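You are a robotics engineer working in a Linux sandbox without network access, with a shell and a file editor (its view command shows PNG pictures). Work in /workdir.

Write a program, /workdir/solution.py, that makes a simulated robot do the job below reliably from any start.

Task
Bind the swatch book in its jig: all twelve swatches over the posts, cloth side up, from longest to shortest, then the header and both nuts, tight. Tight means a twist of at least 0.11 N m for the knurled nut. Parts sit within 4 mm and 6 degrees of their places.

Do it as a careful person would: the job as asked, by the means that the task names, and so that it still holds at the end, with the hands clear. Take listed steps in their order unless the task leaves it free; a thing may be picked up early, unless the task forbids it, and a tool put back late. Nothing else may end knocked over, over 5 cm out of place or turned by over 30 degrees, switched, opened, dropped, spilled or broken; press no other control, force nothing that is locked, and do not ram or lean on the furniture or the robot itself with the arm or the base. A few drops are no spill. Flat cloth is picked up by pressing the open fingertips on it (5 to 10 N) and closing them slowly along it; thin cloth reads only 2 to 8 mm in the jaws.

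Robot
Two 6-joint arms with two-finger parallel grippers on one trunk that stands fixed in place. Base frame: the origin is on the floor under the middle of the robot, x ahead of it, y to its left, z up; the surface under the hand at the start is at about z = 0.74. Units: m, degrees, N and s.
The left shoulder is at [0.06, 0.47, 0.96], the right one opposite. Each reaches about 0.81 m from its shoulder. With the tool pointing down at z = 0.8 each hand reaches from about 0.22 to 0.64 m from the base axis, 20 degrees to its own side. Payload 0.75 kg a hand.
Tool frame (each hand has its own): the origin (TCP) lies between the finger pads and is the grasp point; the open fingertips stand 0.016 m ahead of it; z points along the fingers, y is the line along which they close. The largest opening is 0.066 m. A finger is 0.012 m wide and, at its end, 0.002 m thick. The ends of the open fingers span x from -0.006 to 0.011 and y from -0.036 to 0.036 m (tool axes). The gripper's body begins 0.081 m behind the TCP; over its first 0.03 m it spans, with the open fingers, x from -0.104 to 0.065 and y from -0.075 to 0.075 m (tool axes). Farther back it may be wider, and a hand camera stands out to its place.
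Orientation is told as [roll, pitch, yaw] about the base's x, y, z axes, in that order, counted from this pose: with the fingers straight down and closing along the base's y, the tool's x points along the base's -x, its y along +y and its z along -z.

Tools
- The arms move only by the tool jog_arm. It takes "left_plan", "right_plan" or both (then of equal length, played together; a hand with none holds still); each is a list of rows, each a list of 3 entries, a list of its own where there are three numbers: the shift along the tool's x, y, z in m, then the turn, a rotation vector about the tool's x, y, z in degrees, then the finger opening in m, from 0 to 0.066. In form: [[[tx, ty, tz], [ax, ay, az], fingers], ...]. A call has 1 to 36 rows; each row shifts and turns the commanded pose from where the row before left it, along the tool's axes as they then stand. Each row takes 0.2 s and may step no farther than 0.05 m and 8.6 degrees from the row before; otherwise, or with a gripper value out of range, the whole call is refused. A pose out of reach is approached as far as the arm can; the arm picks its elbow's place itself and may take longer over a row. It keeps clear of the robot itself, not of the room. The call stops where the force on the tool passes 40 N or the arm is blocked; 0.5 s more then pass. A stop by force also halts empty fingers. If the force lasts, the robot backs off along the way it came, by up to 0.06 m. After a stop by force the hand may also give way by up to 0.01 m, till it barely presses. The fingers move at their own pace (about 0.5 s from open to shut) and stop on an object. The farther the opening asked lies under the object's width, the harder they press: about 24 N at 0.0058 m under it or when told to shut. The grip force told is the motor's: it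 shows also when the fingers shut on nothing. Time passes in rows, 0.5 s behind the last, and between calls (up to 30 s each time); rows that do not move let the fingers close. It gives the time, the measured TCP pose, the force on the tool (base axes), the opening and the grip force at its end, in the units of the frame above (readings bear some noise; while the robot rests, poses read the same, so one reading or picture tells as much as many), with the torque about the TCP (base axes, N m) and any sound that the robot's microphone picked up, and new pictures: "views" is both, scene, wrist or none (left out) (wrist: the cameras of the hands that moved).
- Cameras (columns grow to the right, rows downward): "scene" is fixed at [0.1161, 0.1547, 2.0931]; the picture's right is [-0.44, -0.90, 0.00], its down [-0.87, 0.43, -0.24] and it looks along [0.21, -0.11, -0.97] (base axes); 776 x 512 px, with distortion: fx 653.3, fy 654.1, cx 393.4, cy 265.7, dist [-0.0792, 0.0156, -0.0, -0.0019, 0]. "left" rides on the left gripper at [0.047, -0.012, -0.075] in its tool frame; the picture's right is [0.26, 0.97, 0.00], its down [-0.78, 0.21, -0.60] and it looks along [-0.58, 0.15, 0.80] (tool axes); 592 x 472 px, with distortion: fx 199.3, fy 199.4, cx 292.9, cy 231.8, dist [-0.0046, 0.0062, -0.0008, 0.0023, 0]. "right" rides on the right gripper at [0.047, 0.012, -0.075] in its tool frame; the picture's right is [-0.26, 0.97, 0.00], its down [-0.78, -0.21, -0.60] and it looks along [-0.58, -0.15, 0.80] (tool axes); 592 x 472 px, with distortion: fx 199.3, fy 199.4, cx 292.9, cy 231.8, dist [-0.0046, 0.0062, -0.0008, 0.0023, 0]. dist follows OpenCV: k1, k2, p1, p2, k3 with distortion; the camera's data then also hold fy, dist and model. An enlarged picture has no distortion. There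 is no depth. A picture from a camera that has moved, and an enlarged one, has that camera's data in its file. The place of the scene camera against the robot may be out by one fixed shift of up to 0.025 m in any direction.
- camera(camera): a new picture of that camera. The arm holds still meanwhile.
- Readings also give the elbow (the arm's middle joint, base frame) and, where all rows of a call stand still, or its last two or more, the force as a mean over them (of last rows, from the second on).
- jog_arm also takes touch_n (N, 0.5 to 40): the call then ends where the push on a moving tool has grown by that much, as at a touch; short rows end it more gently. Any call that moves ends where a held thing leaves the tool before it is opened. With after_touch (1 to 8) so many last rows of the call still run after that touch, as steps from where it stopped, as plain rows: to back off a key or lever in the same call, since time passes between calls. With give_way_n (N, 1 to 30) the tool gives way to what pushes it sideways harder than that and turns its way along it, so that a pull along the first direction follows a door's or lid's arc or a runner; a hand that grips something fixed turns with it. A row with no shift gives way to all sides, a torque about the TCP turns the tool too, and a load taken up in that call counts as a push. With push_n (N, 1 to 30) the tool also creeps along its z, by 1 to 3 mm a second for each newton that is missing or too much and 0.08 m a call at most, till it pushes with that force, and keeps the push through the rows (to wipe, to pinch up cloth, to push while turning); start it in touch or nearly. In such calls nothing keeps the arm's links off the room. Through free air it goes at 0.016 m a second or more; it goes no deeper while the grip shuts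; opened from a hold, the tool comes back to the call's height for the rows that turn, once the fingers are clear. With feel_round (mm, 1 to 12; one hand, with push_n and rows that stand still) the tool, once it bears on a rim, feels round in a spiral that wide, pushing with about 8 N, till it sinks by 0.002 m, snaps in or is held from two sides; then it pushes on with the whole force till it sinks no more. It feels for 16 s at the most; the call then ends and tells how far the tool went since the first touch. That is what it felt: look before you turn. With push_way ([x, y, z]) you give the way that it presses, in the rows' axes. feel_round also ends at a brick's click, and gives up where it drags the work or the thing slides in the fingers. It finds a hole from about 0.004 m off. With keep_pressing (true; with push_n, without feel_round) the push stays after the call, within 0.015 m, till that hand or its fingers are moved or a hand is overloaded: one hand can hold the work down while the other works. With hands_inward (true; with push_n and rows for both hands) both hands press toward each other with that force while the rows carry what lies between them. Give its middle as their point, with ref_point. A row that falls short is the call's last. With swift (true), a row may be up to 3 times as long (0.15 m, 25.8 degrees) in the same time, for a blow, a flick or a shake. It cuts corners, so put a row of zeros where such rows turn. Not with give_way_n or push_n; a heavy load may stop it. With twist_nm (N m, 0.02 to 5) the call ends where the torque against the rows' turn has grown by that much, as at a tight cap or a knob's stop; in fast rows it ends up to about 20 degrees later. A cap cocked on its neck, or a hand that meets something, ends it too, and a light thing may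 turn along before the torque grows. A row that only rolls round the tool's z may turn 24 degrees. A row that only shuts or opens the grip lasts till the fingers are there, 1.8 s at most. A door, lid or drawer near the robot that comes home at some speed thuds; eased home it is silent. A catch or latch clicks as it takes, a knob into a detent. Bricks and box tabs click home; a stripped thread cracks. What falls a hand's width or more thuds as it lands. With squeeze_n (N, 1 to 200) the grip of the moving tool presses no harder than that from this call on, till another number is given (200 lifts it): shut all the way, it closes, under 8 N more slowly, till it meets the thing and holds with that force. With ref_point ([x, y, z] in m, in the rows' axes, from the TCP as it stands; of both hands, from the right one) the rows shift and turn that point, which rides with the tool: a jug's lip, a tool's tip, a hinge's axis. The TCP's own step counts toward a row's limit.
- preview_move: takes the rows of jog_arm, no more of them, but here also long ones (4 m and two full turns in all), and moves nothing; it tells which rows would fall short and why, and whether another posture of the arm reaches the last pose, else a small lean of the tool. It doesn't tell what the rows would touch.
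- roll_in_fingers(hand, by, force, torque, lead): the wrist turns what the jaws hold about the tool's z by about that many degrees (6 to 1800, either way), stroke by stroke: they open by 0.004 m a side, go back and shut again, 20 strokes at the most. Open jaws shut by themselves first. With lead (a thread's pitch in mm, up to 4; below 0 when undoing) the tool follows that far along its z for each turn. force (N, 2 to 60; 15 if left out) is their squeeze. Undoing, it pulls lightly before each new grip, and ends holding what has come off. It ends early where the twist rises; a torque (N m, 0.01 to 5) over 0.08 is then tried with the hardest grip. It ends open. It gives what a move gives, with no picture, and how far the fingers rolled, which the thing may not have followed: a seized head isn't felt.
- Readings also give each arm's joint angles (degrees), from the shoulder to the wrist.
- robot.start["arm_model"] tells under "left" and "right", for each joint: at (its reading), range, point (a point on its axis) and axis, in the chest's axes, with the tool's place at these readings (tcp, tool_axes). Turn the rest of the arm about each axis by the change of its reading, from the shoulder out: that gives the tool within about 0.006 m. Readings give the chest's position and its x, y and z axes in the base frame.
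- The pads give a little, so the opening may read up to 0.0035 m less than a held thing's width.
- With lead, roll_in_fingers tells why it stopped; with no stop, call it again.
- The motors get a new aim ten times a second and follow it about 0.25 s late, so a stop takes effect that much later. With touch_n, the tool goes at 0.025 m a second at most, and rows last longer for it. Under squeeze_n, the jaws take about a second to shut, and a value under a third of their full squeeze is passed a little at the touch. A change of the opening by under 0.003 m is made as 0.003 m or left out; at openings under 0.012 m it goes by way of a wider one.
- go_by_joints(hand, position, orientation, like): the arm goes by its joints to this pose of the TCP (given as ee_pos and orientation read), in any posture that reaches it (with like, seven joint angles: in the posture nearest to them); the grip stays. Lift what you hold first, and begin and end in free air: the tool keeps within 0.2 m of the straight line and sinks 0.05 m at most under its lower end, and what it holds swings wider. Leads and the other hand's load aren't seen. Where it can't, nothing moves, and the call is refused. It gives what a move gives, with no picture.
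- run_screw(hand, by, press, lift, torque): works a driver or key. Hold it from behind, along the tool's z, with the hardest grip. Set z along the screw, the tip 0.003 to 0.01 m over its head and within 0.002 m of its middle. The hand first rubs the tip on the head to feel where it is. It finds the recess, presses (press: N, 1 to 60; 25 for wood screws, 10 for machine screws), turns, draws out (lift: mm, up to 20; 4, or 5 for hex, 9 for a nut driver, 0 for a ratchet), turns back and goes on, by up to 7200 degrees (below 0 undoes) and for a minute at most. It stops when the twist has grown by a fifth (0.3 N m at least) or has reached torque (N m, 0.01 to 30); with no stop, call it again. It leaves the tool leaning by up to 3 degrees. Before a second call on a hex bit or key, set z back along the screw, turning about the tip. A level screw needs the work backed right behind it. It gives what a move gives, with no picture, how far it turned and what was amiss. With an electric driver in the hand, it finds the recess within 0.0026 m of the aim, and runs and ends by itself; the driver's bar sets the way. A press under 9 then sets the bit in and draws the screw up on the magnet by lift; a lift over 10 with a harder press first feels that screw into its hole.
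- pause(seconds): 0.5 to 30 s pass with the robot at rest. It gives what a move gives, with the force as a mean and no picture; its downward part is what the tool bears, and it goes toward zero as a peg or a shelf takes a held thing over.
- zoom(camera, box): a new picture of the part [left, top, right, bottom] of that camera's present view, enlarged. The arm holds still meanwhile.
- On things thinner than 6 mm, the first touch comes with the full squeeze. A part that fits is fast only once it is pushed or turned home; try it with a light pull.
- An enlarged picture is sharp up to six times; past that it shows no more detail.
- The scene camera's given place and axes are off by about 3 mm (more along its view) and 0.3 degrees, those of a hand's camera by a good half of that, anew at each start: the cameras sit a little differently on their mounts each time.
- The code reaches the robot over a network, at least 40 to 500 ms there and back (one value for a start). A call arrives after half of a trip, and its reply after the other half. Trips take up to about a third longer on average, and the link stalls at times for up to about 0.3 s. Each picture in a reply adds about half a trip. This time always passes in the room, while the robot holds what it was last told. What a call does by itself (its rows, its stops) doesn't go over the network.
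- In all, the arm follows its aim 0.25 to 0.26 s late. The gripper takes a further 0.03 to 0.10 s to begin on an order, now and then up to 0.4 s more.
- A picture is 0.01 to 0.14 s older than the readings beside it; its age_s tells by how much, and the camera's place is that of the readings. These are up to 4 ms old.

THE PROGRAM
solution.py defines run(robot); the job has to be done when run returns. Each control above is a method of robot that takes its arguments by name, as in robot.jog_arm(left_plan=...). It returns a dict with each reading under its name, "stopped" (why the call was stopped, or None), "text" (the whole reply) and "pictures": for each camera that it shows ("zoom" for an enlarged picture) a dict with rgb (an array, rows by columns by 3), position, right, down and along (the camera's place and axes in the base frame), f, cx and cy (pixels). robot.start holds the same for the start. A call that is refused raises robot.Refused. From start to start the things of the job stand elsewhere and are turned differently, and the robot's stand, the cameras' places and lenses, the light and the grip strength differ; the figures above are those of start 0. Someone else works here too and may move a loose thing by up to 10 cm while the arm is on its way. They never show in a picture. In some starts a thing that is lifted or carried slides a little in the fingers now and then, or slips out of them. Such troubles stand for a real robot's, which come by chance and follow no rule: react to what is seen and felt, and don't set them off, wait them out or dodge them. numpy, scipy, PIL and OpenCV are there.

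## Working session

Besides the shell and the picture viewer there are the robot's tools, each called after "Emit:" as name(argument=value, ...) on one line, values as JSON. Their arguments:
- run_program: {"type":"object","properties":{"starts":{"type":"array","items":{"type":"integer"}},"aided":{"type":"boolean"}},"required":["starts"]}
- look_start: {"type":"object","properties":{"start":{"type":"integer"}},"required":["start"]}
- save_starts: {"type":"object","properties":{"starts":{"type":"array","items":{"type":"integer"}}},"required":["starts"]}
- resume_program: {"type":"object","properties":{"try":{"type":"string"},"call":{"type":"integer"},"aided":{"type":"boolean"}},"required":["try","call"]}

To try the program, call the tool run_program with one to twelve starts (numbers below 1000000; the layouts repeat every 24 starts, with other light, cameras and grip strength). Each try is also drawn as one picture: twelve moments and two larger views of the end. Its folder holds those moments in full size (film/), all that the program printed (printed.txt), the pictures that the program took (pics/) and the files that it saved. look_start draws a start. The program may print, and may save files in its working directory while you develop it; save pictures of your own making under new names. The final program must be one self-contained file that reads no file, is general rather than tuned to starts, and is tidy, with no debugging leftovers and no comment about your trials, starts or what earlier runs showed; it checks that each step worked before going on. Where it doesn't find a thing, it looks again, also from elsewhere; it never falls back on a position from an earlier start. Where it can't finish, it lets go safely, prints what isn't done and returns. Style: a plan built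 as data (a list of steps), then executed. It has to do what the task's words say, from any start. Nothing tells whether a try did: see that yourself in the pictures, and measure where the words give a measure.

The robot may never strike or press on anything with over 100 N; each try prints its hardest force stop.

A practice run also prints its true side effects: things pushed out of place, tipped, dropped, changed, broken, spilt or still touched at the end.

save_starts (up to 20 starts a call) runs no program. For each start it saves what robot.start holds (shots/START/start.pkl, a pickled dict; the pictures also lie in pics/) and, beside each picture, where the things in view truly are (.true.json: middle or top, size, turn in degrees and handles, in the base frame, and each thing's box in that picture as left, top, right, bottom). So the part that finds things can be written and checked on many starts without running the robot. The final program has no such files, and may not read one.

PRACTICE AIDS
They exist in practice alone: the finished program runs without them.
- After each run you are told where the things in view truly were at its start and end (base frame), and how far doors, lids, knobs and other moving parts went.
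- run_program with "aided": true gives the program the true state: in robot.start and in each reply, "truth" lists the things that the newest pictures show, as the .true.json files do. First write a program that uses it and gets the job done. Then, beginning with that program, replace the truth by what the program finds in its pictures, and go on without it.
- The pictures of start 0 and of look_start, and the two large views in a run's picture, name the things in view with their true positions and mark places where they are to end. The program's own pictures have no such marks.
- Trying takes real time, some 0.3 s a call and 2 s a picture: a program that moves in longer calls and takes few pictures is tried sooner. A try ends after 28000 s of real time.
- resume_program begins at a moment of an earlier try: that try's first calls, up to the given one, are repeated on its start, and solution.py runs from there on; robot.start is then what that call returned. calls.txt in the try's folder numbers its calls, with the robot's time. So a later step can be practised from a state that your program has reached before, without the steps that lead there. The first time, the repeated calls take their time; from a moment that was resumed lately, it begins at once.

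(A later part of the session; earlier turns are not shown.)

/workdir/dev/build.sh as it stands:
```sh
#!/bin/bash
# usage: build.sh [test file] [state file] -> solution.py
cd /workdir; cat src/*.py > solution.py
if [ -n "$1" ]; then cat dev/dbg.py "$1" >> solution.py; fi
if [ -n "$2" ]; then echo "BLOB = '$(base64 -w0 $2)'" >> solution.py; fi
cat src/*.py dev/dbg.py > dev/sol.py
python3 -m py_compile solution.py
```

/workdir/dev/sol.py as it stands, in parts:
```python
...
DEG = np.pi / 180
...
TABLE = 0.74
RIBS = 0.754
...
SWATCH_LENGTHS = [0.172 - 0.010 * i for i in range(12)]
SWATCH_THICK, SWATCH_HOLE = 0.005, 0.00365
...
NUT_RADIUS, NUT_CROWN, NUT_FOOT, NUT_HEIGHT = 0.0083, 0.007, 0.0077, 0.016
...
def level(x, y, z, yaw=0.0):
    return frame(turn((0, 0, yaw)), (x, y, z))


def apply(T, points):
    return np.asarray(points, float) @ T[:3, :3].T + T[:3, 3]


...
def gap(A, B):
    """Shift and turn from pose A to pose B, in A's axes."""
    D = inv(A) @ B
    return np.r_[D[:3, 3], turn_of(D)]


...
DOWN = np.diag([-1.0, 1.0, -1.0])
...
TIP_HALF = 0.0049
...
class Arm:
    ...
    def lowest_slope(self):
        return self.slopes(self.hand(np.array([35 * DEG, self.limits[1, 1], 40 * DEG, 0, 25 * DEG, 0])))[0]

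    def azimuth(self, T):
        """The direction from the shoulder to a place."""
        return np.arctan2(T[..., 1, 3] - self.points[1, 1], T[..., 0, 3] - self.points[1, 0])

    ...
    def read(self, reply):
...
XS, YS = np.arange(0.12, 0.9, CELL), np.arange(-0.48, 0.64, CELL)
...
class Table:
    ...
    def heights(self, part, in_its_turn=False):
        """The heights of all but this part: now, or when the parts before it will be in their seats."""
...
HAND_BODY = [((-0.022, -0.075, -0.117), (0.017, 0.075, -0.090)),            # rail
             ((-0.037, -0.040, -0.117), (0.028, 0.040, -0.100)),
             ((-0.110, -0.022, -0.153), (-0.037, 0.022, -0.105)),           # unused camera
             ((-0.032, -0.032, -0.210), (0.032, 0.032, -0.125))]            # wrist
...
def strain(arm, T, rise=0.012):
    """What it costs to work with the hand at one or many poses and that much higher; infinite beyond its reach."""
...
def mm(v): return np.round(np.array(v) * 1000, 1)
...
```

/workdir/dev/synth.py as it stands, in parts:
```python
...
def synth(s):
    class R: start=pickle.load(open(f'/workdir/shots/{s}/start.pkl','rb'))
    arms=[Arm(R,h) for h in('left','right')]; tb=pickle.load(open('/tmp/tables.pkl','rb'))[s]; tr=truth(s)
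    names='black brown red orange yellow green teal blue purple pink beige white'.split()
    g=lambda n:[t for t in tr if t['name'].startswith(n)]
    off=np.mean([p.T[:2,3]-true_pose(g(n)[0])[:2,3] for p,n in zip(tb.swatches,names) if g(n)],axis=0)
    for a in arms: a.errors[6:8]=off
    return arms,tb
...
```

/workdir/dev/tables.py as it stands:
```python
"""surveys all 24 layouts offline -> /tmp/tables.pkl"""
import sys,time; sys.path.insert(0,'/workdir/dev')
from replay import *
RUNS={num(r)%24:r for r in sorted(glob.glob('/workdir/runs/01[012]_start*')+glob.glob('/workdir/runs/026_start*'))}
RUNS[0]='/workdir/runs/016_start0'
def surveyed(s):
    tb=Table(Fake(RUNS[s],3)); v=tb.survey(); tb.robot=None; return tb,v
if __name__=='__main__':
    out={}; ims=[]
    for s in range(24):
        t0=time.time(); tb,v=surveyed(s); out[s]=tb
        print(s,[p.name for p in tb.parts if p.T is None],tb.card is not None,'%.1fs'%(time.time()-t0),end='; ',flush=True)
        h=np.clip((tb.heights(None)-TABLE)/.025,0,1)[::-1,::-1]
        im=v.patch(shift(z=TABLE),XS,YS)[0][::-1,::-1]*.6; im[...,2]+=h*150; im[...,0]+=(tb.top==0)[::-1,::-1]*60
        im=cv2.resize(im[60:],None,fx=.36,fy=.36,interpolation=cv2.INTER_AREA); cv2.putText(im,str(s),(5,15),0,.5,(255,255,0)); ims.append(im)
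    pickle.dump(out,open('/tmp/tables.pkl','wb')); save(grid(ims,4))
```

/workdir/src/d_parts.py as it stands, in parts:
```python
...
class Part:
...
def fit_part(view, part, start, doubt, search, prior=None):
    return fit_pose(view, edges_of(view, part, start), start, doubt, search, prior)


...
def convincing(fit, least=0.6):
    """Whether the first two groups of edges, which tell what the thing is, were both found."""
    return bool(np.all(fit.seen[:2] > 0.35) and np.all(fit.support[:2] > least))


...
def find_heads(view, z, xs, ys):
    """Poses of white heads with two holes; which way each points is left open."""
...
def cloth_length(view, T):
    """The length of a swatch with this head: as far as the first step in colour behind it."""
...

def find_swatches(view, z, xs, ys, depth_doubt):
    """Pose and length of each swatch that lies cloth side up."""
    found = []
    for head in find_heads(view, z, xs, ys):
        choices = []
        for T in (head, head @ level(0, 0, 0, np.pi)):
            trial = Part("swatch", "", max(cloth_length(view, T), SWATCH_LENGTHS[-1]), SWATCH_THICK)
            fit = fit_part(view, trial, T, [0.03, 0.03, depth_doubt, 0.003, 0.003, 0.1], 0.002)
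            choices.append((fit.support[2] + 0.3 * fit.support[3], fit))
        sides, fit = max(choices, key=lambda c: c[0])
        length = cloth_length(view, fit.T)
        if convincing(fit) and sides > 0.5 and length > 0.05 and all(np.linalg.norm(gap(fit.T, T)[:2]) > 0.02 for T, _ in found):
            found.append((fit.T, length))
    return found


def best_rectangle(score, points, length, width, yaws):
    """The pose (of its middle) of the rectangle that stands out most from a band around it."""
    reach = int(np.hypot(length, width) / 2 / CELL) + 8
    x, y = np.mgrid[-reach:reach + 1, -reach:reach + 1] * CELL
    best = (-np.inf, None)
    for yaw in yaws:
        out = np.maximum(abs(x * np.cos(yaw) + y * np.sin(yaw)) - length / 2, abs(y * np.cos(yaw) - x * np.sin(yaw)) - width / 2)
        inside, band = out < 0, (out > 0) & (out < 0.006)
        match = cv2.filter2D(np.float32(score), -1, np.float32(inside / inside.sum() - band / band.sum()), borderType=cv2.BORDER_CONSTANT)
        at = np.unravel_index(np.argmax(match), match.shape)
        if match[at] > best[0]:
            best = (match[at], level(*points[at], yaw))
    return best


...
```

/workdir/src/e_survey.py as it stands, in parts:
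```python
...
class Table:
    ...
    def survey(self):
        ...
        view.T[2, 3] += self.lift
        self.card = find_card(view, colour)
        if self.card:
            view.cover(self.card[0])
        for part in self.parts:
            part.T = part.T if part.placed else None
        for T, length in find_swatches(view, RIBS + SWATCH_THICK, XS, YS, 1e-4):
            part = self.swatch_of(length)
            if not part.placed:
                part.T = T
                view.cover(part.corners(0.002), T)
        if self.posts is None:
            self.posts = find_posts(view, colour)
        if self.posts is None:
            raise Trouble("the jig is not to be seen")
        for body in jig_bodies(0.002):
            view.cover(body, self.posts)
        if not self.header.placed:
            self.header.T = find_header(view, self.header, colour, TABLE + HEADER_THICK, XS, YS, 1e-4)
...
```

View /tmp/m.png

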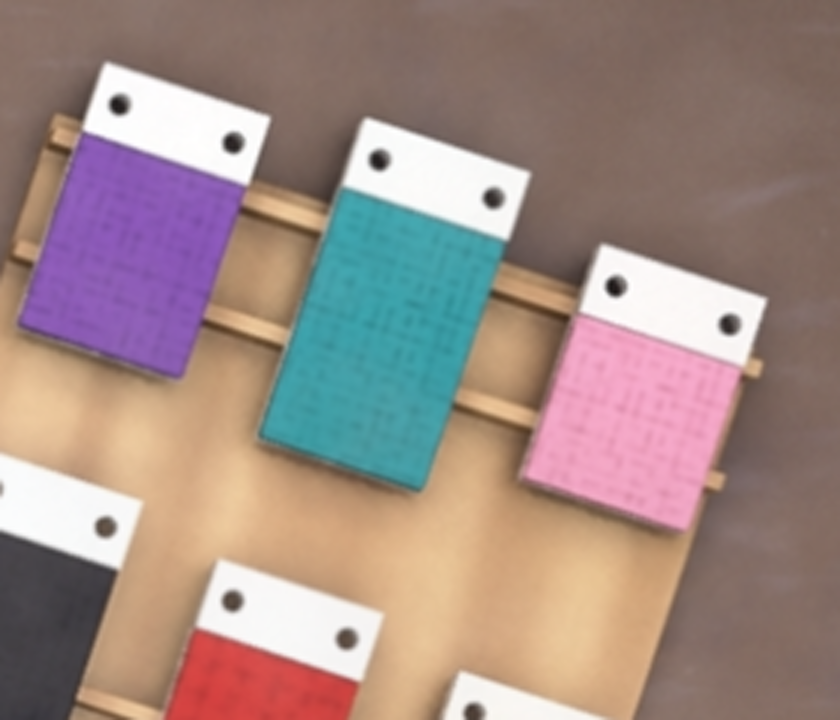

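```bash
cd /workdir; python3 - <<'E'
s=open('src/d_parts.py').read()
old=s[s.index('def find_swatches'):s.index('def best_rectangle')]
new='''def find_swatches(view, z, xs, ys, depth_doubt):
    """Pose and length of each swatch that lies cloth side up, the clearest first."""
    fits, found = [], []
    for head in find_heads(view, z, xs, ys):
        ways = [fit_part(view, Part("swatch", "", max(cloth_length(view, T), SWATCH_LENGTHS[-1]), SWATCH_THICK), T,
                         [0.03, 0.03, depth_doubt, 0.003, 0.003, 0.1], 0.002) for T in (head, head @ level(0, 0, 0, np.pi))]
        fits.append(max(ways, key=lambda fit: fit.support[2] + 0.3 * fit.support[3]))
    for fit in sorted(fits, key=lambda fit: -fit.support.sum()):
        length = cloth_length(view, fit.T)
        new = all(np.linalg.norm(gap(fit.T, T)[:2]) > 0.02 for T, _ in found)
        if new and convincing(fit, 0.7) and fit.support[2] > 0.4 and length > 0.05:
            found.append((fit.T, length))
    return found


'''
s=s.replace(old,new); open('src/d_parts.py','w').write(s)
s=open('src/e_survey.py').read()
s=s.replace('''            if not part.placed:
                part.T = T
''','''            if part.T is None:
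                part.T = T
''')
open('src/e_survey.py','w').write(s)
E
dev/build.sh; (python3 dev/tables.py >/dev/null &) ; cat dev/nutsearch.py; sed -n 1,200p dev/t_shape.py | head -30; ls runs/020_start0/pics | head -30
```

```text
import sys; sys.path.insert(0,'/workdir/dev')
from synth import *
def bdist(P,lo,hi):
    return np.linalg.norm(np.maximum(np.maximum(np.array(lo)-P,P-np.array(hi)),0),axis=-1)
def hand_dist(P,arm,o):
    """distance of points (hand frame) from the hand's parts"""
    cy=-.012*arm.side
    B=[((-.022,-.075,-.117),(.017,.075,-.090)),((-.037,-.04,-.117),(.028,.04,-.10)),((-.043,-.022,-.15),(.012,.022,-.115)),((-.11,-.022,-.153),(-.055,.022,-.105)),
       ((.03,cy-.014,-.115),(.062,cy+.014,-.086)),((-.032,-.032,-.24),(.032,.032,-.135))]
    d=np.min([bdist(P,a,b) for a,b in B],axis=0)
    e=np.clip(-P[...,2],0,.067); y=abs(P[...,1])-o/2
    f=np.stack([np.maximum(np.maximum(-(TIP_HALF+.39*e)-P[...,0],P[...,0]-(TIP_HALF+.33*e)),0),np.maximum(np.maximum(.11*e-y,y-.0025-np.minimum(.47*e,.025)),0),np.maximum(np.maximum(P[...,2],-.09-P[...,2]),0)],-1)
    return np.minimum(d,.92*np.linalg.norm(f,axis=-1))
def reach(arm,T):
    s=arm.outstretch(T); n=np.linalg.norm(s,axis=-1)
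    j2=90-np.degrees(np.arcsin(s[...,2]/n))-np.degrees(np.arccos(np.minimum(n/.606,1)))-11.2
    return np.where(n>.601,-1,69.3-j2)
def obstacles(tb,n):
    h=tb.heights(n); h[h>.84]=TABLE; X,Y=np.meshgrid(XS,YS,indexing='ij')
    near=np.hypot(X-n.T[0,3],Y-n.T[1,3]); edge=cv2.morphologyEx(h,cv2.MORPH_GRADIENT,np.ones((3,3)))>.002
    ii,jj=np.indices(h.shape)
    k=(near<.16)&(h>TABLE+.002)&(h<.83)&((edge&((ii+jj)%5==0)&((near<.04)|(h>.77)))|((ii%14==0)&(jj%14==0)))
    P=[np.c_[X[k],Y[k],h[k]]]
    for y in(-.02,.02): P.append(apply(tb.posts,[(0,y,-z) for z in np.arange(.002,.078,.004)]))
    return np.vstack(P),np.r_[np.zeros(k.sum()),np.full(38,.003)]
def search(arm,tb,n,offs=((.028,0),(.046,.012),(.046,-.012),(.066,.02),(.066,-.02),(.066,0))):
    p=n.T[:3,3]; az0=np.arctan2(*(p[:2]-arm.points[1][:2])[::-1]); O,rad=obstacles(tb,n); rows=[]
    L,D,Rr=[a.ravel() for a in np.meshgrid(np.arange(0,60,3),np.arange(-90,91,6),np.arange(-60,61,10),indexing='ij')]
    psi=np.degrees(np.arcsin(np.sin(L*DEG)*abs(np.sin(Rr*DEG))))
    R=Rotation.from_euler('ZY',np.c_[az0+D*DEG,-L*DEG]).as_matrix()@DOWN@Rotation.from_euler('z',(Rr*DEG)[:,None]).as_matrix()
    for o,e in offs:
        T=np.tile(np.eye(4),(len(R),1,1)); T[:,:3,:3]=R; T[:,:3,3]=p-(0,0,.0045)+R@np.array([0,e,.0015])
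        low=T[:,2,3]-abs(R[:,2,1])*(o/2+.0025)-abs(R[:,2,0])*TIP_HALF
        cam=T[:,2,3]+R[:,2]@(.062,-.012*arm.side,-.086)-abs(R[:,2,1])*.014
        d405=T[:,2,3]+R[:,2]@(-.107,0,-.097)-abs(R[:,2,1])*.023
        r=np.minimum(reach(arm,T),reach(arm,shift(z=.01)@T)); ok=np.where((r>0)&(psi<=36)&(low>TABLE)&(cam>TABLE+.004)&(d405>TABLE+.004))[0]
        for ch in np.array_split(ok,len(ok)//400+1):
            if len(ch)==0: continue
            P=np.einsum('nji,nkj->nki',R[ch],O[None]-T[ch,None,:3,3])
            m=(hand_dist(P,arm,o)-rad); m[:,O[:,2]<.76]+=.002; m=m.min(1)
            rows.append(np.c_[m*1000,r[ch],psi[ch],L[ch],D[ch],Rr[ch],np.full(len(ch),o*1000),np.full(len(ch),e*1000)])
    return np.vstack(rows) if rows else np.zeros((0,8))
if __name__=='__main__':
  for s in map(int,sys.argv[1:]):
    arms,tb=synth(s)
    for n in tb.nuts:
        if n.T is None or np.linalg.norm(n.T[:2,3]-tb.posts[:2,3])>.125: continue
        A=[np.c_[r,np.full(len(r),k)] for k,r in enumerate(search(a,tb,n) for a in arms)]; A=np.vstack(A)
        print(s,tb.posts[:2,3],n.T[:2,3].round(3).tolist())
        for lim in(1,12,24,36):
            B=A[A[:,2]<=lim]
            if len(B): b=B[np.argmax(np.minimum(B[:,0],3*B[:,1]+2))]; print('   psi<=%d margin %.0f j2room %.1f psi %.0f lean %d daz %d roll %d open %d off %d arm %d'%(lim,*b),flush=True)
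def run(robot):
    robot = Spy(robot)
    arms, table = thaw(robot, BLOB)
    try:
        arm = arms[0]; arm.opening = 0.028
        scene = View(robot.camera(camera='scene')['pictures']['scene'])
        for q in ([50, 10, 100, 0, -36, 90], [50, 10, 100, 0, -36, -90], [50, 10, 100, 0, -36, 168], [50, 20, 55, 0, -95, 0]):
            q = np.array(q) * DEG; q0 = arm.q
            arm.follow([q0 + (q - q0) * k / 30 for k in range(1, 31)])
            v = enlarged(robot, 'scene', scene, apply(arm.pose, np.mgrid[-.08:.08:2j, -.08:.08:2j, -.17:.0:2j].reshape(3, -1).T))
            V.append((STATE['pics'], arm.pose, table.lift))
    except Exception:
        traceback.print_exc(limit=-3)
    finally:
        dump(V=V)
V = []
442_scene.json
442_scene.png
444_zoom.json
444_zoom.png
446_zoom.json
446_zoom.png
448_zoom.json
448_zoom.png
451_zoom.json
451_zoom.png
```

```bash
cd /workdir; cat > dev/nutopt.py <<'E'
import sys; sys.path.insert(0,'/workdir/dev')
from synth import *
def sbox(P,lo,hi):
    d=np.maximum(np.array(lo)-P,P-np.array(hi)); return np.linalg.norm(np.maximum(d,0),axis=-1)+np.minimum(d.max(-1),0)
def hand_dist(P,arm,o):
    cy=arm.told_mount[1,3]
    d=np.min([sbox(P,a,b) for a,b in HAND_BODY+[((.03,cy-.014,-.115),(.062,cy+.014,-.086))]],axis=0)
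    e=np.clip(-P[...,2],0,.06); y=abs(P[...,1])-o[:,None]/2
    f=np.stack([abs(P[...,0])-(TIP_HALF+.36*e),np.maximum(.11*e-y,y-.0025-.42*e),np.maximum(P[...,2],-.09-P[...,2])],-1)
    return np.minimum(d,.92*(np.linalg.norm(np.maximum(f,0),axis=-1)+np.minimum(f.max(-1),0)))
def obstacles(tb,n):
    h=tb.heights(n); h[h>.83]=RIBS; X,Y=np.meshgrid(XS,YS,indexing='ij')
    near=np.hypot(X-n.T[0,3],Y-n.T[1,3]); edge=cv2.morphologyEx(h,cv2.MORPH_GRADIENT,np.ones((3,3)))>.002
    ii,jj=np.indices(h.shape); k=(near<.06)&(h>TABLE+.002)&edge&((ii+jj)%3==0)
    P=[np.c_[X[k],Y[k],h[k]-.002]]+[apply(tb.posts,[(0,y,-z) for z in np.arange(.003,.078,.003)]) for y in(-.02,.02)]
    return np.vstack(P),np.r_[np.zeros(k.sum()),np.full(50,.003)]
def margin(arm,tb,n,O,rad,X):
    L,D,Rr,near,far,dz=X.T; p=n.T[:3,3]; o=2*NUT_RADIUS+near+far
    R=Rotation.from_euler('ZY',np.c_[arm.azimuth(n.T)+D*DEG,-L*DEG]).as_matrix()@DOWN@Rotation.from_euler('z',(Rr*DEG)[:,None]).as_matrix()
    T=np.tile(np.eye(4),(len(R),1,1)); T[:,:3,:3]=R; T[:,:3,3]=p+np.c_[0*L,0*L,-.008+.003*L*DEG+dz]+np.einsum('nij,nj->ni',R,np.c_[0*L,(near-far)/2,0*L+.0015])
    low=T[:,2,3]-abs(R[:,2,1])*(o/2+.0025)-abs(R[:,2,0])*TIP_HALF
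    d405=T[:,2,3]+R[:,2]@(-.11,0,-.105)-abs(R[:,2,1])*.023
    ok=(strain(arm,T)<np.inf)&(o<=.066)&(low>TABLE)&(d405>RIBS+.006); m=np.full(len(X),-1.)
    if ok.any(): m[ok]=(hand_dist(np.einsum('nji,nkj->nki',R[ok],O[None]-T[ok,None,:3,3]),arm,o[ok])-rad).min(1)
    return m
def best(arm,tb,n,roll,gapmin,dzmax):
    O,rad=obstacles(tb,n); rng=np.random.default_rng(0)
    lo,hi=np.array([0,-90,-roll,gapmin,gapmin,0]),np.array([62,90,roll,.046,.046,dzmax]); X=lo+(hi-lo)*rng.random((6000,6)); X[::2,3:5]=gapmin
    m=margin(arm,tb,n,O,rad,X)
    for sc in np.geomspace(.1,.005,8):
        k=np.argsort(-m)[:30]; X,m=X[k],m[k]; Y=np.clip(np.repeat(X,20,0)+sc*(hi-lo)*rng.normal(size=(600,6)),lo,hi); X,m=np.r_[X,Y],np.r_[m,margin(arm,tb,n,O,rad,Y)]
    k=np.argmax(m); return m[k],X[k]
if __name__=='__main__':
  for s in map(int,sys.argv[1:]):
    arms,tb=synth(s)
    for n in tb.nuts:
        rel=n.T[:2,3]-tb.posts[:2,3]
        if np.linalg.norm(rel)>.125: continue
        o=[]
        for roll,g,dz in((0,.0065,0),(0,.004,.002),(25,.004,.002)):
            (m,x),a=max(((best(a,tb,n,roll,g,dz),a) for a in arms),key=lambda r:r[0][0]); o.append('%5.1f %s l%.0f sw%.0f r%.0f g%.0f/%.0f z%.0f'%(m*1000,a.name[0],*x[:3],*x[3:]*1000))
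        print(s,mm(rel).round(),' | '.join(o),flush=True)
E
sleep 200; OMP_NUM_THREADS=1 python3 dev/nutopt.py 0 2 3 4 6 9 10 12 15 17 18 19 21 22 23
```

```text
0 [90.  2.]  10.7 l l58 sw-28 r0 g7/6 z0 |  13.0 l l60 sw-29 r0 g4/4 z2 |  19.3 l l50 sw-28 r25 g4/4 z1
2 [110. -48.]  23.4 r l60 sw10 r0 g8/6 z0 |  24.9 r l60 sw10 r0 g4/4 z2 |  26.7 r l59 sw11 r25 g4/4 z0
3 [87. 21.]  24.1 l l39 sw-46 r0 g6/7 z0 |  27.0 l l41 sw-47 r0 g4/4 z2 |  29.5 l l43 sw-47 r-25 g4/4 z2
4 [ 82. -22.]  26.7 l l47 sw-66 r0 g6/6 z0 |  29.2 l l49 sw-66 r0 g6/4 z2 |  29.0 l l46 sw-67 r3 g5/4 z2
6 [ 84. -33.]   3.4 l l38 sw-18 r0 g42/6 z0 |   4.8 l l38 sw-18 r0 g44/4 z1 |   5.4 l l45 sw-32 r-25 g11/5 z1
6 [ 46. -51.]   4.8 r l41 sw9 r0 g24/11 z0 |   5.7 r l42 sw8 r0 g22/5 z2 |  14.0 r l54 sw23 r25 g26/11 z2
9 [60.  5.]   3.8 l l62 sw-27 r0 g7/39 z0 |   4.4 l l43 sw-33 r0 g4/4 z2 |   9.0 l l52 sw-36 r-25 g4/4 z2
10 [47. 15.]   8.1 l l55 sw-33 r0 g7/43 z0 |   9.5 l l54 sw-35 r0 g4/45 z0 |  11.3 l l45 sw-26 r11 g4/45 z2
12 [ 84. -70.]  20.0 r l46 sw-1 r0 g6/6 z0 |  22.1 r l50 sw-2 r0 g4/4 z2 |  24.1 r l50 sw-2 r25 g4/4 z0
15 [ 70. -62.]   9.1 l l25 sw4 r0 g7/41 z0 |   9.2 l l25 sw7 r0 g8/34 z1 |  10.3 l l26 sw-7 r-25 g4/38 z0
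15 [31. 69.]  19.9 l l1 sw-90 r0 g34/14 z0 |  20.6 l l0 sw-90 r0 g32/15 z2 |  21.5 l l2 sw-89 r22 g42/7 z1
17 [102. -28.]   5.4 l l48 sw-14 r0 g40/7 z0 |   7.2 l l48 sw-12 r0 g45/4 z2 |   8.4 l l49 sw-15 r-10 g45/4 z2
17 [ 2. 79.]  22.7 l l62 sw-67 r0 g39/8 z0 |  23.4 l l62 sw-68 r0 g40/9 z1 |  23.7 l l53 sw-62 r24 g39/10 z0
18 [88. 58.]  27.5 l l25 sw-17 r0 g30/6 z0 |  30.2 l l24 sw-11 r0 g38/4 z2 |  33.5 l l24 sw-16 r-22 g42/4 z2
18 [54.  8.]   6.3 l l50 sw-46 r0 g7/22 z0 |   6.9 l l51 sw-47 r0 g4/23 z1 |   6.9 r l47 sw49 r25 g4/4 z2
19 [ 71. -12.]  16.2 l l48 sw-61 r0 g6/6 z0 |  18.8 l l45 sw-62 r0 g4/4 z2 |  18.8 l l53 sw-60 r7 g5/4 z2
21 [49. 30.]   6.8 l l34 sw-47 r0 g23/17 z0 |   7.8 l l33 sw-49 r0 g13/18 z2 |  13.4 l l48 sw-66 r-25 g6/23 z2
22 [74. 36.]  11.5 l l37 sw-30 r0 g6/6 z0 |  14.4 l l38 sw-31 r0 g4/4 z2 |  19.5 l l42 sw-35 r-25 g4/4 z2
23 [ 54. -71.]   0.5 l l53 sw37 r0 g42/7 z0 |   1.5 l l57 sw32 r0 g6/4 z2 |   1.8 l l59 sw31 r4 g4/4 z2
```

```bash
cd /workdir; sed -i 's/np.maximum(.11\*e-y,y-.0025-.42\*e)/np.maximum(.11*e+NUT_RADIUS-abs(P[...,1]),y-.0025-.42*e)/' dev/nutopt.py; sed -i 's/((0,.0065,0),(0,.004,.002),(25,.004,.002))/((0,.0065,0),(0,.004,.002),(30,.004,.002))/' dev/nutopt.py; OMP_NUM_THREADS=1 python3 dev/nutopt.py 0 6 9 10 15 17 18 21 23; python3 - <<'E'
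import sys; sys.path.insert(0,'/workdir/dev')
from synth import *
arms,tb=synth(23); a=arms[0]; print(a.limits/DEG, a.lowest_slope()/DEG, a.wrist)
E
```

```text
0 [90.  2.]  10.7 l l58 sw-28 r0 g7/6 z0 |  13.0 l l60 sw-29 r0 g4/4 z2 |  20.4 l l49 sw-27 r30 g4/4 z1
6 [ 84. -33.]   3.4 l l38 sw-18 r0 g43/6 z0 |   5.0 l l38 sw-17 r0 g45/4 z2 |   7.2 l l47 sw-33 r-30 g8/5 z1
6 [ 46. -51.]   0.6 r l39 sw13 r0 g34/6 z0 |   1.6 r l38 sw16 r0 g35/4 z2 |   5.6 r l36 sw-13 r30 g5/4 z2
9 [60.  5.]   1.7 l l43 sw-33 r0 g7/6 z0 |   4.4 l l43 sw-33 r0 g4/4 z2 |   9.3 l l57 sw-37 r-28 g4/4 z2
10 [47. 15.]  -1.4 l l46 sw23 r0 g11/7 z0 |   0.3 l l47 sw24 r0 g7/4 z2 |   3.9 l l53 sw-30 r-30 g9/4 z2
15 [ 70. -62.]   9.1 l l25 sw4 r0 g7/41 z0 |   9.2 l l25 sw7 r0 g8/34 z1 |  10.8 l l26 sw-9 r-30 g4/39 z1
15 [31. 69.]  11.4 l l42 sw-66 r0 g13/6 z0 |  12.6 l l43 sw-66 r0 g11/4 z2 |  12.8 l l45 sw-72 r-6 g23/13 z2
17 [102. -28.]   5.4 l l48 sw-14 r0 g40/7 z0 |   7.2 l l48 sw-12 r0 g45/4 z2 |   8.1 l l49 sw-15 r-9 g44/4 z2
17 [ 2. 79.]  21.5 l l62 sw-62 r0 g7/11 z0 |  22.3 l l62 sw-62 r0 g9/5 z2 |  22.5 l l62 sw-61 r30 g8/6 z2
18 [88. 58.]  26.0 l l23 sw-4 r0 g35/7 z0 |  27.0 l l23 sw-6 r0 g36/7 z2 |  28.0 l l26 sw-24 r-12 g7/5 z2
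18 [54.  8.]   1.6 r l31 sw51 r0 g6/7 z0 |   4.4 r l35 sw53 r0 g4/5 z2 |   7.9 r l52 sw50 r30 g4/8 z2
21 [49. 30.]   4.9 l l20 sw-59 r0 g6/37 z0 |   5.7 l l20 sw-60 r0 g4/35 z2 |   5.4 l l42 sw-17 r-30 g5/4 z2
23 [ 54. -71.]  -0.1 l l56 sw31 r0 g7/7 z0 |   1.5 l l57 sw32 r0 g5/5 z2 |   1.6 l l59 sw31 r5 g4/4 z1
[[-175.  175.]
 [-104.   70.]
 [   2.  178.]
 [-175.  175.]
 [-105.  126.]
 [-175.  175.]] 8.962979253066415 [-0.   -0.   -0.22]
```

```bash
cd /workdir
for s in 0 3; do grep -B1 "== PART" runs/016_start$s/notes.txt | grep refit | cut -c1-130; done; sed -n 22,45p runs/016_start3/notes.txt | cut -c1-170
```

```text
78 t138   refit swatch 1 [-0.5  0.5 -0.8] [-0.  -0.4 -0.4] [1.  1.  0.4 0. ] [0.75 0.94 1.   0.  ]
108 t185   refit swatch 2 [ 0.5 -0.3 -0.2] [ 0.2 -0.3  0.1] [1.  1.  0.4 0. ] [0.75 0.91 0.96 0.  ]
138 t230   refit swatch 3 [ 0.1  1.1 -0.7] [-0.  -0.5 -0.1] [1.   1.   0.43 0.  ] [0.71 0.91 1.   0.  ]
165 t269   refit swatch 4 [-0.6 -0.6 -0.2] [ 0.  -0.5 -0.4] [1.   1.   0.45 0.  ] [0.67 0.94 1.   0.  ]
194 t314   refit swatch 5 [ 0.2 -0.4 -0.7] [-0.  -0.8 -0.2] [1.   1.   0.52 0.  ] [0.67 0.91 1.   0.  ]
220 t351   refit swatch 6 [-0.5  0.2 -0.4] [ 0.2 -0.2  0.1] [1.   1.   0.53 0.  ] [0.75 0.94 1.   0.  ]
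249 t402   refit swatch 7 [ 1.2 -0.3 -1. ] [-0.  -0.5 -0.2] [1.   1.   0.62 0.  ] [0.67 0.89 1.   0.  ]
274 t440   refit swatch 8 [ 0.6  0.6 -0.5] [ 0.3 -0.2  0.4] [1.   1.   0.68 0.  ] [0.75 0.89 1.   0.  ]
299 t476   refit swatch 9 [-0.2 -0.7 -1.4] [-0.1 -0.6 -0.2] [1.   1.   0.84 0.21] [0.67 0.91 1.   1.  ]
322 t508   refit swatch 10 [ 0.4  0.4 -1.4] [ 0.  -0.8  0. ] [1.   1.   0.97 0.68] [0.62 0.89 1.   1.  ]
345 t544   refit swatch 11 [ 0.   0.5 -0.9] [ 0.1 -0.8  0.1] [1.   1.   1.   0.89] [0.67 0.94 1.   1.  ]
371 t585   refit swatch 12 [-0.3 -0.6 -1.3] [-0.1 -0.9  0.7] [1. 1. 1. 1.] [0.71 0.97 1.   1.  ]
62 t109   refit swatch 1 [-3.3  0.   0.9] [-0.  -0.2  0. ] [1.   1.   0.33 0.  ] [1. 1. 1. 0.]
98 t168   refit swatch 1 [ 0.4  0.2 -0.2] [ 0.2 -0.3  0.2] [1.   1.   0.35 0.  ] [0.67 0.89 0.81 0.  ]
144 t236   refit swatch 2 [ 0.6 -1.1 -0.3] [ 0.2 -0.5 -0.3] [1.   1.   0.38 0.  ] [0.67 0.89 1.   0.  ]
160 t264   refit swatch 3 [-0.4 -0.1  0.9] [-0.1 -0.4  0.5] [1.  1.  0.4 0. ] [1. 1. 1. 0.]
189 t305   refit swatch 3 [-2.   1.6 -0.3] [ 0.1 -0.5 -0.2] [1.   1.   0.38 0.  ] [0.67 0.89 1.   0.  ]
218 t342   refit swatch 4 [ 0.8 -0.7 -0.6] [ 0.1 -0.6 -0. ] [1.   1.   0.47 0.  ] [0.75 0.89 1.   0.  ]
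234 t370   refit swatch 5 [-2.1 -0.4  1.1] [-0.  -0.3  0.4] [1.   1.   0.45 0.  ] [1. 1. 1. 0.]
261 t407   refit swatch 5 [-0.7  1.7 -0.3] [ 0.2 -0.5 -0.2] [1.   1.   0.47 0.  ] [0.67 0.89 1.   0.  ]
286 t435   refit swatch 6 [-1.   0.5 -0.6] [ 0.  -0.7 -0.2] [1.   1.   0.53 0.  ] [0.62 0.91 1.   0.  ]
302 t464   refit swatch 7 [-2.6 -0.9  1.2] [-0.  -0.5  0.1] [1.   1.   0.55 0.  ] [1. 1. 1. 0.]
328 t500   refit swatch 7 [-0.3  0.1 -1. ] [ 0.  -0.7  0.1] [1.   1.   0.59 0.  ] [0.67 0.91 1.   0.  ]
351 t527   refit swatch 8 [-0.4 -0.4 -0.8] [ 0.1 -0.6  0.2] [1.   1.   0.66 0.  ] [0.71 0.89 1.   0.  ]
367 t555   refit swatch 9 [-3.  -2.3  1.1] [-0.1 -0.5 -0.6] [1.  1.  0.7 0. ] [1. 1. 1. 0.]
393 t596   refit swatch 9 [-0.4 -1.1 -1.5] [ 0.1 -0.8 -0.2] [1.   1.   0.75 0.  ] [0.67 0.89 0.97 0.  ]
410 t629   refit swatch 10 [-1.  -0.4  0.7] [-0.1 -0.4  0.1] [1.   1.   0.87 0.  ] [1. 1. 1. 0.]
436 t672   refit swatch 10 [-0.   0.5 -1.5] [ 0.  -0.8 -0.4] [1.   1.   0.87 0.  ] [0.71 0.89 1.   0.  ]
461 t706   refit swatch 11 [ 1.1 -1.5 -1.6] [-0.  -0.9 -0.1] [1.   1.   0.97 0.68] [0.71 0.91 1.   1.  ]
484 t731   refit swatch 12 [ 0.  -0.1 -1.5] [ 0.  -1.  -0.1] [1. 1. 1. 1.] [0.71 0.91 1.   1.  ]
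49 t92   refit swatch 1 [0.3 0.8 1. ] [-0.1 -0.4  0.1] [1.   1.   0.35 0.  ] [1.   1.   0.95 0.  ]
50 t93   down [-0.1  0.3 -0.2] [-0.2 -0.4 -0. ] [0.  0.3 0.2]
51 t93   refit swatch 1 [0.  0.1 0.4] [-0.1 -0.5  0. ] [1.   1.   0.37 0.  ] [1. 1. 1. 0.]
52 t95   down [-0.7  0.1  1.2] [ 0.1 -0.3 -0.2] [ 0.6  0.3 -1.2]
53 t96   grip 56.8 32.2 [ 1.3  1.2 -1.5]
55 t97   inspect [ 0.5  0.  -0.3] [ 0.  -0.7 -0.1] [1.   1.   0.33 0.  ] [1. 1. 1. 0.] at [432.  -94.9 786.7] yaw 20.6 tilt [-0.3  0.2]
57 t103   inspect [-0. -0.  0.] [-0.   0.1 -0. ] [1.   1.   0.33 0.  ] [1. 1. 1. 0.] at [286.8 -83.7 758.2] yaw -89.8 tilt [-0.3  0. ]
62 t109   refit swatch 1 [-3.3  0.   0.9] [-0.  -0.2  0. ] [1.   1.   0.33 0.  ] [1. 1. 1. 0.]
62 t109 == PART swatch 1 left lean 5 -74.0 
65 t121   refit swatch 1 [ 0.1 -0.1 -0.4] [ 0.5 -0.2  0.2] [1.   1.   0.37 0.  ] [1. 1. 1. 0.]
66 t123   down [ 0.2  1.  -0. ] [-0.  -0.3  0.1] [ 1.   0.2 -0. ]
67 t123   refit swatch 1 [ 0.2  0.1 -0.2] [ 0.4 -0.4 -0. ] [1.   1.   0.38 0.  ] [1. 1. 1. 0.]
68 t124   down [-0.5  1.8 -2.7] [-0.1 -0.1 -0.5] [ 1.8 -0.3  2.8]
69 t125   grip 56.9 32.3 [ 2.  -0.8  2.8]
71 t127   inspect [ 1.  -0.5  0.3] [ 0.3 -0.6 -0.5] [1.   1.   0.35 0.  ] [1. 1. 1. 0.] at [288.8 -79.9 773.7] yaw -90.2 tilt [-0.5 -0.1]
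74 t133   inspect [-0.  0.  0.] [0. 0. 0.] [1.   1.   0.33 0.  ] [1. 1. 1. 0.] at [500.8  65.  822. ] yaw 0.1 tilt [ 0.1 -0.1]
74 t133    post score 1.41 fall 55
74 t133    post score 1.43 fall 43
74 t133   posts [0.5 0.5 0.8]
75 t136    settle 0 [-1.7 -2.6  3.7] 0.0
76 t136    settle 1 [-0.1 -3.2  2.5] 0.1
77 t137    settle 2 [-1.5 -0.8 -2.6] 0.1
78 t138    lowered [-0.1 -1.   2.4]
79 t138   inspect [-0.1  0.1  2.1] [ 0.2 -1.6  0.1] [1.   1.   0.35 0.  ] [1. 1. 1. 0.] at [529.5  65.6 834.7] yaw 0.5 tilt [-1.3 -0.4]
```

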